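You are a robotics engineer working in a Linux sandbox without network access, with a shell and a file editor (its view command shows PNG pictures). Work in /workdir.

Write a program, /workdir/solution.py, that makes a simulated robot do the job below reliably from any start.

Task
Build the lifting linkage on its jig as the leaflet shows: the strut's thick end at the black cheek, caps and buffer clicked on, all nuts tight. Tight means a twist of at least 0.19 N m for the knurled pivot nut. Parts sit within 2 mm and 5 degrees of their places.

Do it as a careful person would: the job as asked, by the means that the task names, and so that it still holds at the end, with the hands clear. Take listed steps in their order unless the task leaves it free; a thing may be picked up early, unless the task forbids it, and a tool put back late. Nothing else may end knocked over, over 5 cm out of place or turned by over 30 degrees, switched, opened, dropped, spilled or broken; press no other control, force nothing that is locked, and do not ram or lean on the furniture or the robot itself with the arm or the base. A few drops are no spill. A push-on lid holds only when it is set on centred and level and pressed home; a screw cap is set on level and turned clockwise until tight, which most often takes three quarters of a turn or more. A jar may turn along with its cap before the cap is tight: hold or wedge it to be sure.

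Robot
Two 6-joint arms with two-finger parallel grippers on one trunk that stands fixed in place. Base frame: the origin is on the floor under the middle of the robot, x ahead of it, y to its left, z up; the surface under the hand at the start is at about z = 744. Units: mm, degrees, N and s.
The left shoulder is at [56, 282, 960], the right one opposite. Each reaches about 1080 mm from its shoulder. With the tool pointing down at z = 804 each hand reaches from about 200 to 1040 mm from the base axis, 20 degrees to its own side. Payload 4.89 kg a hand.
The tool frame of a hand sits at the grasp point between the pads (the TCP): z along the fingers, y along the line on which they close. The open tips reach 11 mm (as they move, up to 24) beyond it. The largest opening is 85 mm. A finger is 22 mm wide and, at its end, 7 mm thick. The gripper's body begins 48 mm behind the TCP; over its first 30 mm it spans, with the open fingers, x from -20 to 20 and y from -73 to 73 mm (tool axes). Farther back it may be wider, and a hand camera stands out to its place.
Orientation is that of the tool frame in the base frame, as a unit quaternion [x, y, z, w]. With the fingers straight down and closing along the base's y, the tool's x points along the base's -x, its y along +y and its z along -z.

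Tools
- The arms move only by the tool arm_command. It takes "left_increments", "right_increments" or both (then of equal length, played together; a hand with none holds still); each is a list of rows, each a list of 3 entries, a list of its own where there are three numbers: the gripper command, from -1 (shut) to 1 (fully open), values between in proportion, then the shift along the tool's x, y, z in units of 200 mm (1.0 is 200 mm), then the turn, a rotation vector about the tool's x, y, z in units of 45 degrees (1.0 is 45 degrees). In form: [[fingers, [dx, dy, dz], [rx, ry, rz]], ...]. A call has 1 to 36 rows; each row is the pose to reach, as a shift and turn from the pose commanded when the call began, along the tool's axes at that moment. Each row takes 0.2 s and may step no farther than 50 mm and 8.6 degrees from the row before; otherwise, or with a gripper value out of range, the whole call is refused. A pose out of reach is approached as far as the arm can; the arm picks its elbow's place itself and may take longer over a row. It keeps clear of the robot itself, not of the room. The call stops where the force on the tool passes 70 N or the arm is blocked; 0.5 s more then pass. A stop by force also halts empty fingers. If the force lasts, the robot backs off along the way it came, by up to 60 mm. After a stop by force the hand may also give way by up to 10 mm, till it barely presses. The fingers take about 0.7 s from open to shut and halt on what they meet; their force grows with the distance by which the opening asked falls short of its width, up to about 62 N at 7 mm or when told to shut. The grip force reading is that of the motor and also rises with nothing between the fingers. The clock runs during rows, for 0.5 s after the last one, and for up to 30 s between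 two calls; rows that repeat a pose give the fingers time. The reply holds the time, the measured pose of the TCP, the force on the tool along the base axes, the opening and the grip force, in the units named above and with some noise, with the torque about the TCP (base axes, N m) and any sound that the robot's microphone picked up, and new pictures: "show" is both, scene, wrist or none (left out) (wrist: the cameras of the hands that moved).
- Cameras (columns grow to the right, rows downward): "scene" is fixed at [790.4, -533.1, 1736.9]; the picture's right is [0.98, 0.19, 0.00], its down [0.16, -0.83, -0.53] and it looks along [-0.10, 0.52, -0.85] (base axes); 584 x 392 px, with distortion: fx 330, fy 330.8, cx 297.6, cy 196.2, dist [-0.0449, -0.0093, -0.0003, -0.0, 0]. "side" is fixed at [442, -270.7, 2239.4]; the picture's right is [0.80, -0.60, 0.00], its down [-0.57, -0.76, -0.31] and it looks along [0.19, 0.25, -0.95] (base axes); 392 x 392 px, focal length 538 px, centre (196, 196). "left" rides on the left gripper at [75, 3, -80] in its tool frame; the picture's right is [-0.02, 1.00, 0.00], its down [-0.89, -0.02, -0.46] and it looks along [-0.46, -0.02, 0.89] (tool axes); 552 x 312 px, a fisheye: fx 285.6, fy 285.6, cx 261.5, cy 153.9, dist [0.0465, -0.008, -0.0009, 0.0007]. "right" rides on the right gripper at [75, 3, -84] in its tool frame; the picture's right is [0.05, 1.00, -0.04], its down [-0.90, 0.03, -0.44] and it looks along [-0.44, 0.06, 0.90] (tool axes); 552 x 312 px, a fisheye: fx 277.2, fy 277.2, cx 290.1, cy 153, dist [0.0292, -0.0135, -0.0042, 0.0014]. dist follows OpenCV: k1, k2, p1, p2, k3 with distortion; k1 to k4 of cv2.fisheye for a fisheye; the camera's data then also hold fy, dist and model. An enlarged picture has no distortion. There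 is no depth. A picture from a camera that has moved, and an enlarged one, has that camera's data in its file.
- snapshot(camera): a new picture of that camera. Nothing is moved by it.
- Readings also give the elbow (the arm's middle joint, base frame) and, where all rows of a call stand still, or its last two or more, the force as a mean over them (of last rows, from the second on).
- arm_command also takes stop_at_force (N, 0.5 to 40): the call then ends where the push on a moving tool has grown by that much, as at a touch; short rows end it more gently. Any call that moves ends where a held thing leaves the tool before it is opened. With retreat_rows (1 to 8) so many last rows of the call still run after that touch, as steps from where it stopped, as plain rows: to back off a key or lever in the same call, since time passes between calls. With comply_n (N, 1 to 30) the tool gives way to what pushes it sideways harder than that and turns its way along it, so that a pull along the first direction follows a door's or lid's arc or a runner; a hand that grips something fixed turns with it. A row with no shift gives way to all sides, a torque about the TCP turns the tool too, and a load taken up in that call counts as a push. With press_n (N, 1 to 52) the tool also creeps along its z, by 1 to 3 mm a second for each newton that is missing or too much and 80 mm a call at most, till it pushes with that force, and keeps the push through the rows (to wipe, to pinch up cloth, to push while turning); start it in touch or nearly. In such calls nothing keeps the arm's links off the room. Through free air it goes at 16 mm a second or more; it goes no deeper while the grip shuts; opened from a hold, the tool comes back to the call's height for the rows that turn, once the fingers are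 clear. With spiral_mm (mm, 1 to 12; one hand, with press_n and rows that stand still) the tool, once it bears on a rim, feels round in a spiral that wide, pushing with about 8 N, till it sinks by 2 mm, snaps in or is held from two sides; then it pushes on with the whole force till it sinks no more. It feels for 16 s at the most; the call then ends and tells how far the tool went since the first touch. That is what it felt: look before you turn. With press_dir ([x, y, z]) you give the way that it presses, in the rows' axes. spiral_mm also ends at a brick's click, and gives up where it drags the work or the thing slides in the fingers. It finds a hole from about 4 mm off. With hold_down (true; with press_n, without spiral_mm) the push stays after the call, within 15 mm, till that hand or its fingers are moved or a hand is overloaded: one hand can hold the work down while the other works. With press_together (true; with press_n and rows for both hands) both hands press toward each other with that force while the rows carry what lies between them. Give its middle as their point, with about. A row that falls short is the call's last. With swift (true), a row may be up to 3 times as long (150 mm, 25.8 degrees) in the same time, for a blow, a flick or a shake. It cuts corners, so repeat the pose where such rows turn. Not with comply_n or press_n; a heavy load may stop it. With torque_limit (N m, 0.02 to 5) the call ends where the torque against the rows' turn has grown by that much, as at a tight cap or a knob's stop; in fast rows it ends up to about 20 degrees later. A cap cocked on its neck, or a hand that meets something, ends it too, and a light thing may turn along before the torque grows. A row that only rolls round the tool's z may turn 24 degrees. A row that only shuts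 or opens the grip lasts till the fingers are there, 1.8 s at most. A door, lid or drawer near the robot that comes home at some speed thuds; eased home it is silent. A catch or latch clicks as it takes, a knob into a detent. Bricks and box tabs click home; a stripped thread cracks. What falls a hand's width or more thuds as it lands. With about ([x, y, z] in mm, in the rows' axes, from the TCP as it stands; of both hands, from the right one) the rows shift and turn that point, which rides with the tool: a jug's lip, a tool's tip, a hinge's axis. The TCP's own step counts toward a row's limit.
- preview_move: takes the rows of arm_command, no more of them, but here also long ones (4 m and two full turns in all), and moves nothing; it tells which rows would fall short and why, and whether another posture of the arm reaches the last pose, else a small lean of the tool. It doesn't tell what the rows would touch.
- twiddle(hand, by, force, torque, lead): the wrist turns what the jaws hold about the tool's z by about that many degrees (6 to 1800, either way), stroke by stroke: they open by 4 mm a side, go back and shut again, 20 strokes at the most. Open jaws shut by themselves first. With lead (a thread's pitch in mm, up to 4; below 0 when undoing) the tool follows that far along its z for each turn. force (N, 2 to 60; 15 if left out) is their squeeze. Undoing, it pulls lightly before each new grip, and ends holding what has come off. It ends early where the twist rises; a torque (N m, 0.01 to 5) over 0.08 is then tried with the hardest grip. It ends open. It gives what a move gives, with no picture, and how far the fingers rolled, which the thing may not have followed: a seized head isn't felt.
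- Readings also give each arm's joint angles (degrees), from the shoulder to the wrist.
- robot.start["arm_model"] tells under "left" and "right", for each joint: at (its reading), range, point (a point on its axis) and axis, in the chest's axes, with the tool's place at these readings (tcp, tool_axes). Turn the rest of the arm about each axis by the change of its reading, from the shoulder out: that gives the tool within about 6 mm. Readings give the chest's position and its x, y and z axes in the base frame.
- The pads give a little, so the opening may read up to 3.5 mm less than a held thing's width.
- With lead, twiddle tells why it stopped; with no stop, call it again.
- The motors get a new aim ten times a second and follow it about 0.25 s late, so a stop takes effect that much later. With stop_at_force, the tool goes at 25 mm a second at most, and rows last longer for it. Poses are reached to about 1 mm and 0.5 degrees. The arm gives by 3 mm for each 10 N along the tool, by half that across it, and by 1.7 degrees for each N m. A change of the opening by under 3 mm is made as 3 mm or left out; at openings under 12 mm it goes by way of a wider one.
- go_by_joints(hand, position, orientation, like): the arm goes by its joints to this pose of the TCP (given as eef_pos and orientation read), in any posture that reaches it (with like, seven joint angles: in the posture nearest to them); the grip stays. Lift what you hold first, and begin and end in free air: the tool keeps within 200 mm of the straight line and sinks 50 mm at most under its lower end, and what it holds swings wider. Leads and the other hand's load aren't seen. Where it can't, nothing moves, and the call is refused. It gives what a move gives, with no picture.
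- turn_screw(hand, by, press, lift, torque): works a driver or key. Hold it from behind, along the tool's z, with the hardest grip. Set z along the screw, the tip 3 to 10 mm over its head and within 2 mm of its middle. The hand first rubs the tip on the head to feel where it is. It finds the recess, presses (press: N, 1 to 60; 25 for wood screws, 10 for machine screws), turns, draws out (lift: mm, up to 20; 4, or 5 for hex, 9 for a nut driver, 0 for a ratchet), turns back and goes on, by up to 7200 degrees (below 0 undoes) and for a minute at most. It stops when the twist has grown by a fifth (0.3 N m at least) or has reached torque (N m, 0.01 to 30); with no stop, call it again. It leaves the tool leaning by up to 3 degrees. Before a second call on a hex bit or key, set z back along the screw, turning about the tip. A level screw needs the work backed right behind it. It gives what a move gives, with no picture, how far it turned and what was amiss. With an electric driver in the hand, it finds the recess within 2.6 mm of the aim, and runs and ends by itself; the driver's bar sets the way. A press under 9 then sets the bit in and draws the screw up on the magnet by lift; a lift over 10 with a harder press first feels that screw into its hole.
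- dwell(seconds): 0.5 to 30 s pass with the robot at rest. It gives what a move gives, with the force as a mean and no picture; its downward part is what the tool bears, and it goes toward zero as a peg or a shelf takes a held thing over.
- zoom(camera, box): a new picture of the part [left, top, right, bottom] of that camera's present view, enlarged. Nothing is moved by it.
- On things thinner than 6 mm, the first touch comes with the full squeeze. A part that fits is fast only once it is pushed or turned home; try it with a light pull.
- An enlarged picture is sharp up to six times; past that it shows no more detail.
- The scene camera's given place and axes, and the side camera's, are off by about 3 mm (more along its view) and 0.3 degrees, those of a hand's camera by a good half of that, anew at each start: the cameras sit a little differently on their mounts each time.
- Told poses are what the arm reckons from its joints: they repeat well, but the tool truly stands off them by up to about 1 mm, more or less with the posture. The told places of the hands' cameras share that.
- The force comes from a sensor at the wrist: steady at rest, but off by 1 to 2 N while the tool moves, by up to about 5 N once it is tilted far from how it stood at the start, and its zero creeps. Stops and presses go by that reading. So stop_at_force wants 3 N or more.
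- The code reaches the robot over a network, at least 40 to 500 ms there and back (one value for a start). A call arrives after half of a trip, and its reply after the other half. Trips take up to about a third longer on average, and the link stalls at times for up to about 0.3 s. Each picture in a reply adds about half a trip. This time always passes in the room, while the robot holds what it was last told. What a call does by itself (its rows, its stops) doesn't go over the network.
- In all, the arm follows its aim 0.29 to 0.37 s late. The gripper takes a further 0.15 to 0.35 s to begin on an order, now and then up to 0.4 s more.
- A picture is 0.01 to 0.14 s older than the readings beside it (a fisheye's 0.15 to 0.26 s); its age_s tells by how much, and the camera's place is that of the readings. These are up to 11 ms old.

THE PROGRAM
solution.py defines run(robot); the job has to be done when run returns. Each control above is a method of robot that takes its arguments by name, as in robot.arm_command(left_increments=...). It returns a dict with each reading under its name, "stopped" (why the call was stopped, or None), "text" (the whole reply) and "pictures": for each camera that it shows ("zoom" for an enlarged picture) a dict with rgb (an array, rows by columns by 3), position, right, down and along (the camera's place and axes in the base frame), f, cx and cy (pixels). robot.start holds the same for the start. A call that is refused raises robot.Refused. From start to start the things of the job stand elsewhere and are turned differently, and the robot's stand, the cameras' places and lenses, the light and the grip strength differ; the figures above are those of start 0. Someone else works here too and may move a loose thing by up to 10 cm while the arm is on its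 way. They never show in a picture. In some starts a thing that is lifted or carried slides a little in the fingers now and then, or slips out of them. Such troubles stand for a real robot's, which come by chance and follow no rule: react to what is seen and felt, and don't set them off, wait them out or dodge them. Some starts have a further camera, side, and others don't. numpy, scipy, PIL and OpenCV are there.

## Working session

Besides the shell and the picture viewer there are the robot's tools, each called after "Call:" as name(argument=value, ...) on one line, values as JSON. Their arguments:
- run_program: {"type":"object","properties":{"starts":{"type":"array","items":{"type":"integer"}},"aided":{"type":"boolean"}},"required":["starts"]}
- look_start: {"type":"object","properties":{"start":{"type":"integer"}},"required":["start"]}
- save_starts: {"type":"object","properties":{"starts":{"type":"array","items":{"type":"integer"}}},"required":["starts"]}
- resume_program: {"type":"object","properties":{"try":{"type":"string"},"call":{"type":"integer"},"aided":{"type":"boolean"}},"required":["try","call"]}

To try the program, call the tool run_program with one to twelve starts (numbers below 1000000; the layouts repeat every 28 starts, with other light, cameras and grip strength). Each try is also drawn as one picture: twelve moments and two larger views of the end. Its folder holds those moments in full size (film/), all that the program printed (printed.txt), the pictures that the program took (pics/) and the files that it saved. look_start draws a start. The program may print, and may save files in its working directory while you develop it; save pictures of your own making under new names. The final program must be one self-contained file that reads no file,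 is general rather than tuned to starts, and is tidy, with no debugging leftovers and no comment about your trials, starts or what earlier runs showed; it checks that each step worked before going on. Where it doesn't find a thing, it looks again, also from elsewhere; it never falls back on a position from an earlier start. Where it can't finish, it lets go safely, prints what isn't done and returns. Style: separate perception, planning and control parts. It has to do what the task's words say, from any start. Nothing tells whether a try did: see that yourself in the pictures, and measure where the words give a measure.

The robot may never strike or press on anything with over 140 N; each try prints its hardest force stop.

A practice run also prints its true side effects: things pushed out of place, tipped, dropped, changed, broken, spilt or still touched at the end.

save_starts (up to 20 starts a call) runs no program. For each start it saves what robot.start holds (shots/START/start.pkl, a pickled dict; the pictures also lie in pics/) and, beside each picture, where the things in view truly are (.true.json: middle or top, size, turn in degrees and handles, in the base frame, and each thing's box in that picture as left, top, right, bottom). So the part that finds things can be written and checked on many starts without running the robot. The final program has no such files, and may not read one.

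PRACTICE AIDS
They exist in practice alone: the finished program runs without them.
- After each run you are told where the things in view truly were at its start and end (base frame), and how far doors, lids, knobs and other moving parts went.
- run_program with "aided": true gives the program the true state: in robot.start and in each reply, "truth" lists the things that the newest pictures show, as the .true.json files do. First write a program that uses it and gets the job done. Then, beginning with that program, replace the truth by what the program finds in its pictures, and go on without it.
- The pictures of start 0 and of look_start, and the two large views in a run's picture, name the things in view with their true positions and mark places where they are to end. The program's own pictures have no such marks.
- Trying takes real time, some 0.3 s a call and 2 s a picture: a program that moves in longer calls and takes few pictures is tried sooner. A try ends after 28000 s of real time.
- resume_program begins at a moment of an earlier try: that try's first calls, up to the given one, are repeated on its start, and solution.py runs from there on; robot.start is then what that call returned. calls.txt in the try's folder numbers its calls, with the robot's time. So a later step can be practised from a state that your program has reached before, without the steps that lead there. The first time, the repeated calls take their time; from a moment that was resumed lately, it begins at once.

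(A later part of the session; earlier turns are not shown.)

```bash
cd /workdir; cat dev/src/10_geometry.py dev/src/20_models.py
```

```text
"""Builds the lifting linkage on its jig, in the order that the leaflet shows.

Perception fits edge models of the parts to pictures from the hands' cameras.
Planning picks a hand, a grasp and, where needed, a place to set a part down in between.
Control moves the hands and does the guarded contacts. The job ties these together.
Units are mm, degrees and N; a pose is a 4 x 4 matrix.
"""
from dataclasses import dataclass, field
from functools import cached_property
from itertools import product

import cv2
import numpy as np
from numpy.linalg import inv, norm
from scipy import ndimage
from scipy.optimize import least_squares
from scipy.spatial.transform import Rotation

# ======================================================================================
# Geometry
# ======================================================================================

UP = np.array([0.0, 0.0, 1.0])


def shift(x=0.0, y=0.0, z=0.0):
    pose = np.eye(4)
    pose[:3, 3] = x, y, z
    return pose


def turn(x=0.0, y=0.0, z=0.0):
    """The pose of a rotation vector."""
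    pose = np.eye(4)
    pose[:3, :3] = cv2.Rodrigues(np.radians([x, y, z], dtype=float))[0]
    return pose


def place_of(pose):
    return pose[:3, 3]


def turn_of(pose):
    return Rotation.from_matrix(pose[:3, :3]).as_rotvec(degrees=True)


def heading(pose):
    return np.degrees(np.arctan2(pose[1, 0], pose[0, 0]))


def angle_between(a, b):
    return np.degrees(np.arctan2(norm(np.cross(a, b)), a @ b))


def swing(a, b):
    """The shortest rotation vector that takes direction a to direction b."""
    axis = np.cross(a, b)
    return axis / max(norm(axis), 1e-12) * angle_between(a, b)


def moved(pose, by=(0, 0, 0), turned=(0, 0, 0)):
    """The pose turned about its own origin and shifted, both along the outer frame's axes."""
    result = turn(*turned) @ pose
    result[:3, 3] = place_of(pose) + by
    return result


def raised(pose, height):
    return shift(z=height) @ pose


def carry(pose, points):
    return np.asarray(points, float) @ pose[:3, :3].T + place_of(pose)


def lattice(*axes):
    return np.stack(np.meshgrid(*axes, indexing="ij"), -1).reshape(-1, len(axes)).astype(float)


class Solids:
    """A union of prisms with rounded corners, each given as (pose, half sizes, corner radius)."""

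    def __init__(self, prisms=()):
        self.prisms = list(prisms)

    def __add__(self, other):
        return Solids(self.prisms + other.prisms)

    def at(self, pose):
        return Solids((pose @ own, half, corner) for own, half, corner in self.prisms)

    def near(self, point, reach):
        return Solids(p for p in self.prisms if norm(place_of(p[0]) - point) < reach + norm(p[1]))

    @cached_property
    def _arrays(self):
        return [np.array(column, np.float32) for column in zip(*self.prisms)]

    def distance(self, points):
        """The signed distance of each point from the union."""
        if not self.prisms:
            return np.full(len(points), 1e3)
        poses, half, corner = self._arrays
        local = (np.float32(points) - poses[:, None, :3, 3]) @ poses[:, :3, :3]
        x, y, z = np.moveaxis(np.abs(local) - half[:, None], -1, 0)
        corner = corner[:, None]
        return self._outside(self._outside(x + corner, y + corner) - corner, z).min(0)

    @staticmethod
    def _outside(a, b):
        return np.sqrt(np.maximum(a, 0) ** 2 + np.maximum(b, 0) ** 2) + np.maximum(a, b).clip(None, 0)

    def skin(self, spacing=7.0):
        """Points along the upright faces of the prisms."""
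        points = []
        for pose, half, corner in self.prisms:
            grid = lattice(*[np.linspace(-h, h, 2 * int(h / spacing) + 3) for h in half[:2]],
                           np.linspace(-half[2], half[2], int(2 * half[2] / spacing) + 2))
            grid = grid[np.isclose(abs(grid[:, :2]), half[:2]).any(1)]
            core = grid[:, :2].clip(corner - half[:2], half[:2] - corner)
            outward = grid[:, :2] - core
            grid[:, :2] = core + corner * outward / (norm(outward, axis=1, keepdims=True) + 1e-9)
            points.append(carry(pose, grid))
        return np.vstack(points)

    def hide(self, points, eye):
        """Which points cannot be seen from the eye."""
        length = norm(eye - points, axis=1)
        rays = (eye - points) / length[:, None]
        gone = np.full(len(points), 0.8)
        hidden = np.zeros(len(points), bool)
        while (todo := np.flatnonzero(~hidden & (gone < length))).size:
            gap = self.distance(points[todo] + rays[todo] * gone[todo, None])
            hidden[todo] = gap < -0.25
            gone[todo] += np.maximum(gap, 0.8 + 0.03 * gone[todo].clip(None, 80))
        return hidden


def box(xs, ys, zs, corner=0.0):
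    low, high = np.sort(np.array([xs, ys, zs], float)).T
    return Solids([(shift(*(low + high) / 2), (high - low) / 2, corner)])


def post(radius, zs, at=(0, 0)):
    return box(*[(middle - radius, middle + radius) for middle in at], zs, radius)


def union(solids):
    return sum(solids, Solids())


# An edge sample is a row: point (3), tangent (3) and, where the edge is a cylinder's outline,
# the signed radius by which it stands off that point on the cylinder's axis.

def ring(radius, z, at=(0, 0)):
    angles = np.linspace(0, 2 * np.pi, int(20 + 2 * radius), endpoint=False)
    cos, sin, zero = np.cos(angles), np.sin(angles), 0 * angles
    return np.c_[at[0] + radius * cos, at[1] + radius * sin, z + zero, -sin, cos, zero, zero]


def line(start, end, spacing=2.5, radius=0.0):
    span = np.subtract(end, start, dtype=float)
    count = max(3, int(norm(span) / spacing))
    points = start + np.outer((np.arange(count) + 0.5) / count, span)
    return np.c_[points, np.tile(np.r_[span / norm(span), radius], (count, 1))]


def outline(radius, start, end, spacing=1.5):
    return np.vstack([line(start, end, spacing, sign * radius) for sign in (-1, 1)])


def frame(half_x, half_y, z, at=(0, 0), corner=1.0):
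    x, y = half_x - corner, half_y - corner
    sides = [line((-x, s * half_y, z), (x, s * half_y, z)) for s in (-1, 1)]
    sides += [line((s * half_x, -y, z), (s * half_x, y, z)) for s in (-1, 1)]
    return edges_at(shift(*at), np.vstack(sides))


def edges_at(pose, edges):
    return np.c_[carry(pose, edges[:, :3]), edges[:, 3:6] @ pose[:3, :3].T, edges[:, 6]]
# ======================================================================================
# Models of the hand, the jig and the parts
# ======================================================================================

FULL_OPENING = 85.4
FIRM = 52.0
POINTING_DOWN = turn(y=180)


def tip_reach(opening):
    """How far the fingertips stand beyond the TCP; the fingers swing on links."""
    return np.sqrt(57.5 ** 2 - (37 - (FULL_OPENING - opening) / 2) ** 2) - 33


def finger_solids(opening):
    """Both fingers and the palm, in the tool frame."""
    y, tip = opening / 2, tip_reach(opening)
    link = shift(0, 13.2, -77.5) @ turn(x=-np.degrees(np.arcsin((y - 5.7) / 57.5)))
    finger = (box((-11, 11), (y, y + 8), (tip - 38, tip))
              + box((-8, 8), (y + 8, y + 15), (tip - 32, tip - 10))
              + box((-14, 14), (y + 2, y + 22), (tip - 46, tip - 32))
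              + box((-14, 14), (y + 14, y + 32), (-85, tip - 44))
              + box((-20, 20), (-6, 6), (0, 63.5)).at(link))
    return finger + finger.at(turn(z=180)) + box((-38, 38), (-42, 42), (-150, -66), 30)


def finger_points(opening):
    """Points on the hand's outside, its camera included, in the tool frame."""
    y, tip = opening / 2, tip_reach(opening)
    levels = ((0, 11, 8), (5, 11, 8), (10, 11, 13), (17, 11, 15), (25, 11, 17), (33, 14, 21),
              (40, 20, 25), (46, 20, 32), (60, 20, 34))
    finger = np.vstack([lattice(np.linspace(-x, x, 6), np.linspace(y, y + out, 3), [tip - back])
                        for back, x, out in levels])
    body = lattice(np.linspace(-55, 100, 14), [-20, 0, 20], [-66])
    return np.vstack([finger, finger * (1, -1, 1), body])


POCKET_X, PIN_Y, EYE_X = 140.0, 42.0, 122.4
JIG_HEIGHT = 10.0
THREAD_PITCH, THREAD_LENGTH = 1.5, 9.0
JIG_HALF = (204.0, 84.0)
PINS = ((0, -PIN_Y), (0, PIN_Y))
COLUMN_STUD, HEAD_STUD, BUFFER_PEG = (18, -10), (-18, 10), (-14, 0)

# The jig's frame lies in the middle of its top face, with x from COLUMN to HEAD.
JIG_MARKS = np.vstack([frame(24, 50, 0, (s * POCKET_X, 0)) for s in (-1, 1)]
                      + [frame(30, 8, 0, (s * 62, -72)) for s in (-1, 1)]
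                      + [ring(5.35, 0.2, at) for at in product((-194, 194), (-74, 74))])
JIG_RIM = frame(*JIG_HALF, 0, corner=8)
JIG_GUIDES = union((box((-35.3, 35.3), (62.3, 69.3), (0, 6.7))
                    + box((28.3, 35.3), (45, 62.3), (0, 6.7))
                    + box((-35.3, -28.3), (45, 62.3), (0, 6.7))).at(shift(x) @ turn(z=angle))
                   for x in (-POCKET_X, POCKET_X) for angle in (0, 180))
JIG_SOLIDS = JIG_GUIDES + box(*[(-half, half) for half in JIG_HALF], (-JIG_HEIGHT, 0), 6)


@dataclass(frozen=True, eq=False)
class Grasp:
    tool: np.ndarray                # the tool's pose in the part's frame
    width: float
    cost: float

    @property
    def opening(self):
        return self.width + 7

    @cached_property
    def points(self):
        """The outside of the hand, open and shut, in the tool frame."""
        return np.vstack([finger_points(self.opening), finger_points(self.width)[::3]])


def grasps(at, width, floor, yaws=(0,), pitches=(0,), depth=7.0, cost=0.0, about=np.eye(4)):
    """Grasps of a point, pitched about the closing axis, with the fingertips kept above a floor."""
    result = []
    for yaw, pitch in product(yaws, sorted({sign * pitch for pitch in pitches for sign in (-1, 1)})):
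        slant = np.radians(abs(pitch))
        beyond = min(depth, (at[2] - floor - 11 * np.sin(slant)) / np.cos(slant))
        aside = np.sign(pitch) * min(5.0, 11 * np.tan(slant)) * (beyond < 3)
        tool = (shift(*at) @ about @ turn(z=yaw) @ POINTING_DOWN @ turn(y=pitch)
                @ shift(aside, 0, beyond + abs(aside) * np.tan(slant) - tip_reach(width)))
        result.append(Grasp(tool, width, cost))
    return result


def plate_grasps():
    return [grasp for y in (0, -12, 12, -24, 24, -36, 36)
            for grasp in grasps((0, y, 4.5), 56, 1.3, (-90, 90), (0, 8, 16), cost=(y / 16) ** 2)]


ROUND_PITCHES = (0, 8, 16, 24, 32, 40)


@dataclass(frozen=True, eq=False)
class Kind:
    """A kind of part. Its frame has z upward when the part is built in."""
    name: str
    count: int
    solids: Solids
    edges: np.ndarray
    face: float                     # height of the flat outline by which it is searched for
    colours: tuple                  # pairs of a colour's name and points that show it
    least_support: float            # below this, a fit from afar is taken for something else
    grasps: list
    pushes: tuple                   # where fingertips can push it home: x, y, z and their opening
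    symmetries: tuple = (np.eye(4),)
    rests: tuple = (0.0,)           # heights of its frame over the bench, as it may be found

    @cached_property
    def radius(self):
        return norm(self.edges[:, :2], axis=1).max()

    @cached_property
    def skin(self):
        return self.solids.skin()

    @property
    def footing(self):
        return self.colours[0][1]

    @property
    def is_round(self):
        return self.symmetries is ANY_TURN


ANY_TURN = tuple(turn(z=angle) for angle in range(0, 360, 15))
HALF_TURN = (np.eye(4), turn(z=180))
PLATE = box((-28, 28), (-62, 62), (0, 7.6), 5)
PLATE_RIM = frame(28, 62, 7.4, corner=6)


def pinned_cheek(name, colour, stud, pegs):
    solids = PLATE + post(7, (8, 15), stud) + post(4, (15, 28.3), stud)
    edges = [PLATE_RIM, ring(7, 14.6, stud), ring(4, 28.3, stud), ring(2.7, 29.6, stud)]
    for at in PINS:
        solids += post(6, (8, 39.7), at) + post(5, (39.7, 55.7), at)
        edges += [ring(6, 39.7, at), ring(4.6, 55.7, at), ring(3.6, 56.5, at),
                  outline(6, (*at, 20), (*at, 38), 3)]
    for at in pegs:
        solids += post(4, (8, 15.6), at)
        edges += [ring(4, 15.6, at), ring(2.7, 17, at)]
    by_pin = [grasp for at in PINS for grasp in grasps(
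        (*at, 33), 12, 10, range(0, 360, 45), (0, 15, 30), depth=12, cost=8)]
    by_pin = [grasp for grasp in by_pin
              if solids.distance(carry(grasp.tool, finger_points(grasp.opening))).min() > 2]
    return Kind(name, 1, solids, np.vstack(edges), 7.4,
                ((colour, lattice((-20, 20), (-54, -30, 30, 54), [8])),), 0.52, plate_grasps() + by_pin,
                tuple((*at, 56.5, 0) for at in PINS))


def outer_cheek(name, colour):
    edges = np.vstack([frame(28, 62, 8, corner=6)] + [ring(6.3, 8, at) for at in PINS])
    return Kind(name, 1, PLATE, edges, 8.0, ((colour, lattice((-18, 18), (-52, -20, 20, 52), [8])),),
                0.6, plate_grasps(), ((0, -19, 8, 0), (0, 19, 8, 0)), HALF_TURN, rests=(12.0, 0.0))


def linkage_bar():
    eyes = ((-POCKET_X, 0), (POCKET_X, 0))
    solids = box((-128, 128), (-13, 13), (0, 21.5)) + union(post(16.4, (0, 21), at) for at in eyes)
    edges = [ring(*rim, at) for at in eyes for rim in ((9.9, 21), (10.9, 22), (16.4, 21.5))]
    edges += [line((-124, y, 21.5), (124, y, 21.5), 5) for y in (-12.9, 12.9)]
    holds = [grasp for x in (0, -15, 15, -30, 30)
             for grasp in grasps((x, 0, 12), 26, 3, pitches=(0, 10, 20), depth=9, cost=(x / 10) ** 2)]
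    return Kind("linkage bar", 2, solids, np.vstack(edges), 21.5,
                (("metal", lattice(range(-120, 121, 30), [0], [22])),), 0.6, holds,
                ((-118, 0, 22, 0), (118, 0, 22, 0)), HALF_TURN)


def gas_strut():
    """Its frame lies on its axis between the eyes, with x from the thick end to the rod's."""
    eyes = ((-EYE_X, 0), (EYE_X, 0))
    solids = ((post(9.3, (-108.4, 19.5)) + post(3.9, (-114, 114))).at(turn(y=90))
              + union(post(9, (-3.3, 3.3), at) for at in eyes))
    edges = [ring(radius, side * z, at) for at in eyes for side in (-1, 1)
             for radius, z in ((4.4, 3.35), (5, 4), (8.4, 4), (9, 3.35))]
    edges += [outline(9.3, (-105, 0, 0), (17, 0, 0), 2.5), outline(3.9, (24, 0, 0), (104, 0, 0), 3)]
    edges += [edges_at(turn(y=90), ring(9.4, x)) for x in (-60, -31.5)]
    colours = (("black", lattice((-100, -85, -70, -20, -5, 10), [0], [0])),
               ("white", lattice((-50, -46, -42), [0], [0])))
    holds = grasps((-30, 0, 0), 18.6, -11, (0, 180), (0, 12, 24))
    holds += [grasp for roll in range(-90, 90, 10)
              for grasp in grasps((-30, 0, 0), 18.6, -4, (0, 180), cost=2, about=turn(x=roll))]
    return Kind("gas strut", 1, solids, np.vstack(edges), 0.0, colours, 0.42, holds,
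                ((-90, 0, 9.3, 0), (95, 0, 3.9, 0)),                (np.eye(4), turn(x=180)), rests=(20.0, 12.0))


def plug(name, count, colour, radius, height, chamfer):
    """A closed plastic cylinder that is pushed on to a stud."""
    shoulder, top = height - chamfer, radius - chamfer
    edges = [ring(radius, shoulder), ring(top, height), ring(radius, 0.3),
             outline(radius, (0, 0, 1), (0, 0, shoulder))]
    return Kind(name, count, post(radius, (0, shoulder)) + post(top, (shoulder, height)),
                np.vstack(edges), shoulder, ((colour, ring(top / 2, height)[::4, :3]),), 0.56,
                grasps((0, 0, 0.6 * height), 2 * radius, 1.5, pitches=ROUND_PITCHES),
                ((0, 0, height, 0),), ANY_TURN)


COLUMN_CHEEK = pinned_cheek("pinned column cheek", "black", COLUMN_STUD, [BUFFER_PEG])
HEAD_CHEEK = pinned_cheek("pinned head cheek", "white", HEAD_STUD, [])
OUTER_COLUMN_CHEEK = outer_cheek("outer column cheek", "black")
OUTER_HEAD_CHEEK = outer_cheek("outer head cheek", "white")
BAR = linkage_bar()
STRUT = gas_strut()
CAP = plug("eye cap", 2, "red", 7.9, 9.6, 1.1)
BUFFER = plug("buffer", 1, "yellow", 9.5, 19.6, 2.0)
BUSH = Kind("flanged bush", 4, post(14, (0, 2.7)) + post(9.5, (2.7, 23.7)),
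            np.vstack([ring(13.9, 2.7), ring(9.5, 23.7), ring(8.3, 25.6), ring(6.9, 25.6),
                       outline(9.5, (0, 0, 8), (0, 0, 23))]),
            24.6, (("bronze", ring(8.2, 25)[::4, :3]), ("hole", ring(2, 25)[::5, :3])), 0.39,
            grasps((0, 0, 17), 19, 6, pitches=ROUND_PITCHES, depth=9), ((0, 0, 25.6, 15),), ANY_TURN)
NUT = Kind("knurled pivot nut", 4, post(13.9, (0, 12)), np.vstack([ring(5.3, 12), ring(13.8, 12)]),
           12.0, (("metal", ring(9.5, 12)[::4, :3]), ("hole", ring(1.5, 12)[::5, :3])), 0.63,
           grasps((0, 0, 7), 27.8, 2.5, pitches=ROUND_PITCHES), ((0, 0, 12, 15),), ANY_TURN)
KINDS = (COLUMN_CHEEK, HEAD_CHEEK, OUTER_COLUMN_CHEEK, OUTER_HEAD_CHEEK, BAR, STRUT,
         CAP, BUFFER, BUSH, NUT)

# Each colour as a share of white, and the least and the most by which the light may scale it.
COLOURS = {"white": ((0.9, 0.88, 0.85), 0.7, 1.5), "black": ((0.25, 0.25, 0.25), 0.2, 1.6),
           "metal": ((0.55, 0.54, 0.52), 0.6, 2.0), "hole": ((0.05, 0.05, 0.04), 0.0, 4.0),
           "red": ((0.82, 0.26, 0.18), 0.6, 1.4), "yellow": ((0.95, 0.78, 0.2), 0.7, 1.4),
           "bronze": ((0.43, 0.36, 0.19), 0.6, 1.6)}


@dataclass(frozen=True, eq=False)
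class Seat:
    """Where a part belongs, in the jig's frame."""
    kind: Kind
    where: str
    pose: np.ndarray
    entry: float                    # how far above its place the part first meets a pin or a guide
    force: float = 15.0             # the push that it may take to get there

    def __str__(self):
        return f"{self.kind.name} {self.where}"


def leaflet():
    """The seats in the order of the leaflet."""
    column, head = shift(-POCKET_X), shift(POCKET_X)
    studs = {"column": column @ shift(*COLUMN_STUD), "head": head @ shift(*HEAD_STUD)}
    rows = {"rear": PIN_Y, "front": -PIN_Y}
    pins = {f"on the {row} {end} pin": cheek @ shift(0, y)
            for end, cheek in (("column", column), ("head", head)) for row, y in rows.items()}
    slant = np.degrees(np.arctan2(*place_of(studs["head"])[1::-1]))
    return [Seat(COLUMN_CHEEK, "in its pocket", column, 6.7),
            Seat(HEAD_CHEEK, "in its pocket", head, 6.7),
            Seat(STRUT, "on the studs", shift(z=19) @ turn(z=slant), 14.6),
            *(Seat(CAP, f"on the {end} stud", raised(stud, 23), 6.6, FIRM) for end, stud in studs.items()),
            Seat(BUFFER, "on its peg", column @ shift(*BUFFER_PEG, 8), 9.0, FIRM),
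            *(Seat(BUSH, where, raised(pin, 8), 48.5) for where, pin in pins.items()),
            *(Seat(BAR, f"on the {row} bushes", shift(0, y, 11.2), 22.4, FIRM) for row, y in rows.items()),
            Seat(OUTER_COLUMN_CHEEK, "on its pins", raised(column, 33.6), 22.9),
            Seat(OUTER_HEAD_CHEEK, "on its pins", raised(head, 33.6), 22.9),
            *(Seat(NUT, where, raised(pin, 41.6), 14.9) for where, pin in pins.items())]
```

```bash
cd /workdir; cat dev/src/30_perception.py dev/src/35_survey.py dev/src/37_scene.py
```

```text
# ======================================================================================
# Perception
# ======================================================================================

def sample(image, pixels):
    """Interpolated values at pixel places of shape (..., 2); zero outside the image."""
    flat = np.float32(pixels).reshape(-1, 2)
    padded = np.resize(flat, (len(flat) // 512 + 1, 512, 2))
    values = cv2.remap(image, padded, None, cv2.INTER_LINEAR)
    return values.reshape(-1, *image.shape[2:])[:len(flat)].reshape(pixels.shape[:-1] + image.shape[2:])


def gradients(image):
    smooth = cv2.GaussianBlur(np.float32(image), (0, 0), 0.9)
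    return cv2.Sobel(smooth, -1, 1, 0) / 8, cv2.Sobel(smooth, -1, 0, 1) / 8


def doubled(normals):
    """Unit vectors at twice the angle, so that opposite directions count alike."""
    x, y = normals[..., 0], normals[..., 1]
    return np.stack([x * x - y * y, 2 * x * y], -1)


def thin_edges(gx, gy, faint):
    """The ridges of a colour gradient as doubled directions, of a length from 0 (faint) to 1."""
    tensor = np.dstack([(gx * gx - gy * gy).mean(2), (2 * gx * gy).mean(2)])
    size, angle = cv2.cartToPolar(tensor[..., 0], tensor[..., 1])
    across = np.dstack([np.cos(angle / 2), np.sin(angle / 2)])
    here = np.float32(np.dstack(np.indices(size.shape)[::-1]))
    beside = [cv2.remap(size, here + s * across, None, cv2.INTER_LINEAR) for s in (-1, 1)]
    return np.float32(tensor * ((size >= np.maximum(*beside)) / (size + faint ** 2))[..., None])


def widened(edges, width):
    wide = cv2.GaussianBlur(edges, (0, 0), width) * np.float32(np.sqrt(2 * np.pi) * width)
    return wide / np.maximum(norm(wide, axis=2, keepdims=True), 1)


class View:
    """An enlarged picture from a hand's camera, with what is known of that hand."""

    def __init__(self, picture, camera, opening):
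        self.camera = camera
        self.rgb = picture["rgb"]
        self.focal = picture["f"]
        self.middle = np.array([picture["cx"], picture["cy"]]) - 0.5
        self.tool = camera.told_pose(picture) @ inv(camera.told_mount)
        self.fingers = finger_solids(opening).at(self.tool)

    @property
    def pose(self):
        return self.tool @ self.camera.mount

    @cached_property
    def gradients(self):
        return gradients(self.rgb)

    @cached_property
    def faint(self):
        """The gradient below which an edge is lost in the grain."""
        return max(2.0, 4 * float(np.median(np.sqrt((self.gradients[0][::4, ::4] ** 2).mean(2)))))

    @cached_property
    def edges(self):
        return thin_edges(*self.gradients, self.faint)

    @cached_property
    def uncovered(self):
        """1 where the picture shows the room and 0 where it shows the hand itself."""
        mask = np.ones(self.rgb.shape[:2], np.uint8)
        for pose, half, _ in self.fingers.prisms:
            corners = carry(pose, lattice(*[np.linspace(-h - 2, h + 2, 5) for h in half]))
            corners = corners[carry(inv(self.pose), corners)[:, 2] > 5]
            cv2.fillConvexPoly(mask, cv2.convexHull(np.int32(self.project(corners))), 0)
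        return np.float32(cv2.erode(mask, np.ones((7, 7)), borderValue=0))

    def project(self, points, pose=None):
        pose = self.pose if pose is None else pose
        local = (points - place_of(pose)) @ pose[:3, :3]
        return local[..., :2] / np.maximum(local[..., 2:], 1) * self.focal + self.middle

    def contains(self, points):
        pixels = self.project(points)
        return ((pixels > 4) & (pixels < np.array(self.rgb.shape[1::-1]) - 5)).all(-1)

    def colours(self, points):
        """The colours, as shares of white, at those of the points that the hand leaves in view."""
        pixels = self.project(points)
        return (sample(self.rgb, pixels) / self.camera.white)[sample(self.uncovered, pixels) > 0.9]

    def pixels_per_mm(self, point):
        return self.focal / carry(inv(self.pose), point)[2]

    def edge_points(self, edges):
        """Where these edge samples lie as seen from here; outlines depend on the viewpoint."""
        aside = np.cross(edges[:, 3:6], edges[:, :3] - place_of(self.pose))
        return edges[:, :3] + edges[:, 6:] * aside / norm(aside, axis=1, keepdims=True)

    def edge_normals(self, points, tangents):
        along = self.project(points + 0.1 * tangents) - self.project(points)
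        return along[:, ::-1] * (-1, 1) / (norm(along, axis=1, keepdims=True) + 1e-12)

    def nearest_edges(self, pixels, normals, slack):
        """The way along each normal to the nearest clear edge, and a weight from 0 to 1 for it."""
        steps = np.arange(-int(2.5 * slack) - 2, int(2.5 * slack) + 3.0)
        path = pixels[:, None] + steps[:, None] * normals[:, None]
        gx, gy = (sample(image, path) for image in self.gradients)
        nx, ny = normals.T[..., None, None]
        strength = np.sqrt(((gx * nx + gy * ny) ** 2 - (gx * ny - gy * nx) ** 2).mean(2).clip(0))
        before, here, after = strength[:, :-2], strength[:, 1:-1], strength[:, 2:]
        peak = (here >= before) & (here > after)
        ways = steps[1:-1] + peak * (before - after) / np.minimum(before - 2 * here + after, -1e-6) / 2
        weights = peak * here ** 2 / (here ** 2 + self.faint ** 2) * np.exp(-(ways / slack) ** 2 / 2)
        best = np.arange(len(ways)), weights.argmax(1)
        return ways[best], weights[best]


class HandCamera:
    """A hand's camera: where it sits on the tool, and how it renders white."""

    def __init__(self, picture, tool):
        self.lens = picture
        self.told_mount = inv(tool) @ self.told_pose(picture)
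        self.mount = self.told_mount
        self.white = np.full(3, 230.0)

    @staticmethod
    def told_pose(picture):
        axes = np.column_stack([picture[name] for name in ("right", "down", "along")])
        return shift(*picture["position"]) @ turn(*turn_of(axes))

    def box_around(self, points):
        """The part of the fisheye's picture that holds these points of the tool frame."""
        local = carry(inv(self.mount), points)
        aside = norm(local[:, :2], axis=1, keepdims=True) + 1e-9
        angle = np.arctan2(aside, local[:, 2:])
        bent = angle * (1 + self.lens["dist"][0] * angle ** 2)
        middle = np.array([self.lens["cx"], self.lens["cy"]])
        size = np.array(self.lens["rgb"].shape[1::-1])
        limits = np.maximum(middle - 190, 0), np.minimum(middle + 190, size)
        pixels = np.clip(middle + self.lens["f"] * bent * local[:, :2] / aside, *limits)
        half = np.clip(np.ptp(pixels, axis=0) / 2 + 12, 50, size / 2)
        centre = np.clip((pixels.min(0) + pixels.max(0)) / 2, half, size - half)
        return [int(value) for value in (*(centre - half), *(centre + half))]


@dataclass
class Fit:
    pose: np.ndarray
    support: float = 0.0            # share of the edges in view that the pictures bear out
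    seen: int = 0                   # number of edge samples in view


class Matcher:
    """Fits an edge model to views. What is hidden is settled at the pose first guessed."""

    def __init__(self, views, edges, guess, screens):
        self.guess = guess
        self.shown = []
        for view in views:
            points = view.edge_points(edges_at(guess, edges))
            clear = view.contains(points)
            clear[clear] = ~(screens + view.fingers).hide(points[clear], place_of(view.pose))
            if clear.sum() >= 12:
                self.shown.append((view, edges[clear], view.pixels_per_mm(points[clear].mean(0))))

    def scan(self, shifts, turns):
        """How well the model matches for each turn and each shift of the guess."""
        scores = np.zeros((len(turns), len(shifts)))
        for view, edges, scale in self.shown:
            wide = widened(view.edges, max(1.0, 0.7 * scale))
            for score, turned in zip(scores, turns):
                some = edges_at(moved(self.guess, turned=turned), edges[::1 + len(edges) // 200])
                points = view.edge_points(some)
                wanted = doubled(view.edge_normals(points, some[:, 3:6]))
                score += (sample(wide, view.project(points + shifts[:, None])) * wanted).sum(2).clip(0).mean(1)
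        return scores

    def refine(self, start, freedom, slacks=(1.2, 0.8, 0.5, 0.35, 0.25, 0.25), axes=np.eye(3)):
        """Draws the model on to the nearest edges, which are sought ever more narrowly.

        Freedom gives the spread that is expected along and about the three axes.
        """
        def posed(change):
            return moved(start, axes @ change[:3], axes @ change[3:])

        if not self.shown:
            return Fit(start)
        change, firmness = np.zeros(6), 1 / np.maximum(freedom, 1e-4) ** 2
        for slack in slacks:
            matrix, pull, weights = np.diag(firmness), -firmness * change, []
            poses = [posed(change + step) for step in np.vstack([np.zeros(6), 0.01 * np.eye(6)])]
            for view, edges, scale in self.shown:
                edges = edges_at(poses[0], edges)
                points = view.edge_points(edges)
                normals = view.edge_normals(points, edges[:, 3:6])
                pixels = np.array([view.project(carry(p @ inv(poses[0]), points)) for p in poses])
                slopes = ((pixels[1:] - pixels[0]) * normals).sum(2) / 0.01
                spread = max(1.0, slack * scale)
                ways, weight = view.nearest_edges(pixels[0], normals, spread)
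                matrix += (slopes * weight) @ slopes.T / (2 * spread) ** 2
                pull += (slopes * weight) @ ways / (2 * spread) ** 2
                weights.extend(weight)
            change = change + np.linalg.solve(matrix, pull)
        return Fit(posed(change), float(np.mean(weights)), len(weights))

    def search(self, shifts, freedom, axes=np.eye(3), turns=np.zeros((1, 3))):
        """The best fit that grows from the most promising shifts and turns, given along the axes."""
        shifts, turns = shifts @ axes.T, turns @ axes.T
        scores, fits = self.scan(shifts, turns), []
        for _ in range(3):
            row, column = np.unravel_index(scores.argmax(), scores.shape)
            fits.append(self.refine(moved(self.guess, shifts[column], turns[row]), freedom, axes=axes))
            scores[row, norm(shifts - shifts[column], axis=1) < 1.5] = -1
        return max(fits, key=lambda fit: fit.support)


def colours_agree(views, kind, pose):
    for name, points in kind.colours:
        seen = np.vstack([view.colours(carry(pose, points)) for view in views])
        if not len(seen):
            return False
        colour, (wanted, least, most) = np.median(seen, axis=0), COLOURS[name]
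        lit = np.multiply(wanted, np.clip(colour @ wanted / norm(wanted) ** 2, least, most))
        if norm(colour - lit) > 0.04 + 0.07 * norm(lit) + 0.2 * np.ptp(lit):
            return False
    return True


def balance_white(camera, views, jig):
    """Takes the paper of the jig's labels as white."""
    labels = lattice(np.r_[-90:-33:2, 34:91:2], np.r_[-78:-65:2], [0])
    seen = np.vstack([view.colours(carry(jig, labels)) for view in views])
    camera.white = camera.white * np.percentile(seen, 75, axis=0)


def level_shifts(reach, heights=(0,)):
    steps = np.arange(-reach, reach + 0.1)
    return lattice(steps, steps, heights)


def calibrate(camera, views, jig, felt_height=None):
    """Corrects the camera's place on its hand from views of the jig; returns the jig's pose."""
    sightings = []
    for view in views:
        matcher = Matcher([view], JIG_MARKS, jig, JIG_GUIDES.at(jig))
        fit = matcher.search(level_shifts(10, (-4, 0, 4)), (5, 5, 5, 0.5, 0.5, 0.5))
        if fit.support > 0.45:
            marks = matcher.shown[0][1][::3, :3]
            sightings.append((view, marks, view.project(carry(fit.pose, marks)), matcher.shown[0][2]))
    if len(sightings) < 3:
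        return None

    def unpack(x):
        return (camera.told_mount @ shift(*x[:3]) @ turn(*x[3:6]),
                moved(jig, x[6:9], (0, 0, x[9])))

    def misses(x):
        mount, pose = unpack(x)
        errors = [((view.project(carry(pose, marks), view.tool @ mount) - pixels)
                   / (0.1 * scale * np.sqrt(len(marks)))).ravel()
                  for view, marks, pixels, scale in sightings]
        if felt_height is not None:
            errors.append([(pose[2, 3] - felt_height) / 0.1])
        return np.concatenate(errors + [x[:3] / 3, x[3:6] / 0.3])

    camera.mount, pose = unpack(least_squares(misses, np.zeros(10)).x)
    return pose
class Survey:
    """Views from high up, laid over each other as maps of the bench with 1 mm cells."""

    def __init__(self, views, corner=(300, -820), size=(840, 1640)):
        self.views, self.corner, self.size = views, np.array(corner, float), size
        self._edge_maps = {}

    def _flattened(self, view, height):
        """The view as a map of the plane at this height, and where that map is valid."""
        cells = lattice((0, 100), (0, 100)) + place_of(view.pose)[:2] - self.corner
        pixels = view.project(np.c_[cells + self.corner, np.full(4, height)])
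        warp = cv2.getPerspectiveTransform(np.float32(pixels), np.float32(cells))
        return [cv2.warpPerspective(image, warp, self.size) for image in (view.rgb, view.uncovered)]

    def edge_map(self, height):
        """The edges on which the views agree if they lie at this height."""
        height = round(height)
        if height not in self._edge_maps:
            total = np.zeros((*self.size[::-1], 2), np.float32)
            count = np.zeros(self.size[::-1], np.float32)
            for view in self.views:
                image, valid = self._flattened(view, height)
                x, y, width, depth = cv2.boundingRect(np.uint8(valid > 0.5))
                part = np.s_[y:y + depth, x:x + width]
                total[part] += thin_edges(*gradients(image[part]), view.faint) * valid[part][..., None]
                count += valid
            self._edge_maps[height] = total / np.maximum(count, 1)[..., None]
        return self._edge_maps[height]

    def matches(self, edges, height, headings, cell, number):
        """The best places (x, y, heading) for a flat outline at this height, searched cell by cell."""
        found = widened(self.edge_map(height), max(1.2, 0.8 * cell))[::cell, ::cell]
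        rows, columns = found.shape[:2]
        edges = edges[np.linspace(0, len(edges) - 1, min(len(edges), 110)).astype(int)]
        rim = int(norm(edges[:, :2], axis=1).max() / cell) + 2
        layers = [np.pad(found[..., k], rim) for k in range(2)]
        best, best_heading = np.zeros((2, rows, columns), np.float32)
        for angle in headings:
            turned = edges_at(turn(z=angle), edges)
            score = np.zeros_like(best)
            for (x, y), (a, b) in zip(np.int32(np.rint(turned[:, :2] / cell)) + rim,
                                      -doubled(turned[:, 3:5])):
                first, second = (layer[y:y + rows, x:x + columns] for layer in layers)
                score += cv2.addWeighted(first, a, second, b, 0)
            best_heading[score > best] = angle
            best = np.maximum(best, score)
        peaks = np.argwhere((best == ndimage.maximum_filter(best, 7)) & (best > 0.15 * len(edges)))
        peaks = sorted(map(tuple, peaks), key=lambda peak: -best[peak])[:number]
        return [(*(self.corner + cell * np.array(peak[::-1])), best_heading[peak]) for peak in peaks]

    def find_jig(self, heights):
        edges = np.vstack([JIG_MARKS, JIG_RIM])
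        fits = []
        for height in heights:
            for x, y, angle in self.matches(edges, height, np.arange(0, 180, 2.0), 5, 2):
                for way_round in (0, 180):
                    guess = shift(x, y, height) @ turn(z=angle + way_round)
                    fits.append(Matcher(self.views, edges, guess, Solids())
                                .refine(guess, (9, 9, 15, 0, 0, 3), (5, 4, 3, 3, 2, 2, 2)))
        best = max(fits, key=lambda fit: fit.support, default=None)
        return best.pose if best and best.support > 0.3 else None

    def find(self, kind, floors):
        """Fits of this kind of part lying on any of these heights, the best first."""
        flat = kind.edges[(abs(kind.edges[:, 2] - kind.face) < 3.5) & (abs(kind.edges[:, 5]) < 0.5)].copy()
        flat[:, :3] += flat[:, 6:] * np.cross(flat[:, 3:6], UP)
        cell = 1 if kind.is_round else 3
        headings = [0] if kind.is_round else np.arange(0, 360 if kind is STRUT else 180, 200 / kind.radius)
        freedom = (4, 4, 2, 0, 0, 0) if kind.is_round else (4, 4, 3, 1.5, 1.5, 3)
        fits = []
        for floor, rest in product(floors, kind.rests):
            for x, y, angle in self.matches(flat, floor + rest + kind.face, headings, cell, 12 + 8 * kind.count):
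                for way_round in (0, 180) if len(kind.symmetries) == 1 else (0,):
                    guess = shift(x, y, floor + rest) @ turn(z=angle + way_round)
                    if colours_agree(self.views, kind, guess):
                        fits.append(Matcher(self.views, kind.edges, guess, kind.solids.at(guess))
                                    .refine(guess, freedom, (3, 2, 1.5, 1.2, 1.2)))
        return sorted(fits, key=lambda fit: -fit.support)

    def bare_bench(self, height, things):
        """A map of where the bench is bare. Its colour is the commonest one around the things."""
        total, count = 0.0, 1e-6
        for view in self.views:
            image, valid = self._flattened(view, height)
            weight = cv2.distanceTransform(np.uint8(valid > 0.9), cv2.DIST_L2, 3).clip(0, 60)[..., None]
            total, count = total + np.float32(image / view.camera.white) * weight, count + weight
        shades = np.log(np.float32(cv2.medianBlur(np.uint8(np.clip(200 * total / count, 1, 255)), 7)))
        shades -= np.median(shades[self.covered_by(things, 40)], axis=0)
        light = shades.mean(2)
        alike = (norm(shades - light[..., None], axis=2) < 0.1) & (abs(light) < 0.4)
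        patches = cv2.connectedComponents(np.uint8(opened(alike, 2)))[1]
        return ~opened(patches != np.bincount(patches[patches > 0]).argmax(), 3)

    def covered_by(self, points, margin):
        """A map of the convex patch that holds these points, with a margin."""
        patch = np.zeros(self.size[::-1], np.uint8)
        hull = cv2.convexHull(np.int32(points[:, :2] - self.corner))
        cv2.fillConvexPoly(patch, hull, 1)
        return cv2.polylines(patch, [hull], True, 1, 2 * margin + 1) > 0


def opened(mask, radius):
    """The mask without what is too narrow for a disc of this radius."""
    disc = cv2.getStructuringElement(cv2.MORPH_ELLIPSE, (2 * radius + 1,) * 2)
    return cv2.morphologyEx(np.uint8(mask), cv2.MORPH_OPEN, disc) > 0
@dataclass(eq=False)
class Part:
    kind: Kind
    pose: np.ndarray
    seat: Seat = None               # where it has been built in

    @property
    def solids(self):
        return self.kind.solids.at(self.pose)

    @property
    def points(self):
        return carry(self.pose, self.kind.skin)


class Scene:
    """What is known of the bench, the jig and the parts."""

    def __init__(self, jig, survey):
        self.jig = jig
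        self.bench = jig[2, 3] - JIG_HEIGHT
        self.parts = []
        self.felt = Solids()
        self.take_in(survey, KINDS, [self.bench])
        self._map(survey)

    def _map(self, survey):
        """Maps the bare bench, and how high the things that are not parts may stand."""
        rim = carry(self.jig, JIG_RIM[:, :3])
        bare = survey.bare_bench(self.bench, np.vstack([rim] + [part.points for part in self.parts]))
        others = survey.covered_by(np.argwhere(bare)[::50, ::-1] + survey.corner, 0) & ~bare
        others = opened(others, 3) & ~survey.covered_by(rim, 8)
        bulky = others.copy()
        for part in self.parts:
            under = survey.covered_by(part.points, 12)
            bulky &= ~under
            if not part.kind.rests[0]:
                bare |= under & others
                others &= ~under
        depth = cv2.distanceTransform(np.uint8(opened(bulky, 25)), cv2.DIST_L2, 3)
        self.corner = survey.corner
        self.room = cv2.distanceTransform(np.uint8(bare), cv2.DIST_L2, 3)
        self.relief = np.float32(np.where(depth > 0, np.minimum(80 + 2.5 * depth, 300),
                                          5 * opened(others, 5)))

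    def take_in(self, survey, kinds, floors):
        """Adds the parts of these kinds that the survey shows and that are not known yet."""
        for kind in kinds:
            for fit in survey.find(kind, floors) if self.missing(kind) else ():
                part = Part(kind, fit.pose)
                if fit.support > kind.least_support and self.missing(kind) and self._is_new(part):
                    self.parts.append(part)

    def _is_new(self, part):
        tops = carry(part.pose, part.kind.footing)
        return np.mean(self.solids().distance(tops) < 2) < 0.3 and all(
            norm((place_of(other.pose) - place_of(part.pose))[:2]) > 12 for other in self.parts
            if other.seat is None)

    @property
    def floors(self):
        return self.bench, self.jig[2, 3]

    def missing(self, kind):
        return kind.count - sum(part.kind is kind for part in self.parts)

    def loose(self, kind=None):
        return [part for part in self.parts if part.seat is None and kind in (None, part.kind)]

    def in_the_way_of(self, seat):
        """The loose parts of other kinds that lie where this seat's part has to go."""
        space = seat.kind.solids.at(self.jig @ seat.pose)
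        return [part for part in self.loose()
                if part.kind is not seat.kind and space.distance(part.points).min() < 6]

    def solids(self, without=None):
        return JIG_SOLIDS.at(self.jig) + union(part.solids for part in self.parts if part is not without)

    def over_ground(self, points):
        """How far each point is above the bench or what else stands on it."""
        return points[:, 2] - self.bench - sample(self.relief, points[:, :2] - self.corner)

    def floor_under(self, points):
        """The height of the flat, bare surface that lies under all these points, if there is one."""
        if sample(self.room, points[:, :2] - self.corner).min() > 18:
            return self.bench
        on_jig = (abs(carry(inv(self.jig), points)[:, :2]) < (85, 68)).all()
        return self.jig[2, 3] if on_jig else None

    def assembly_edges(self, without=None):
        """The edges of the jig and of what is built on it, in the jig's frame."""
        return np.vstack([JIG_MARKS] + [edges_at(part.seat.pose, part.kind.edges)
                                        for part in self.parts if part.seat and part is not without])
```

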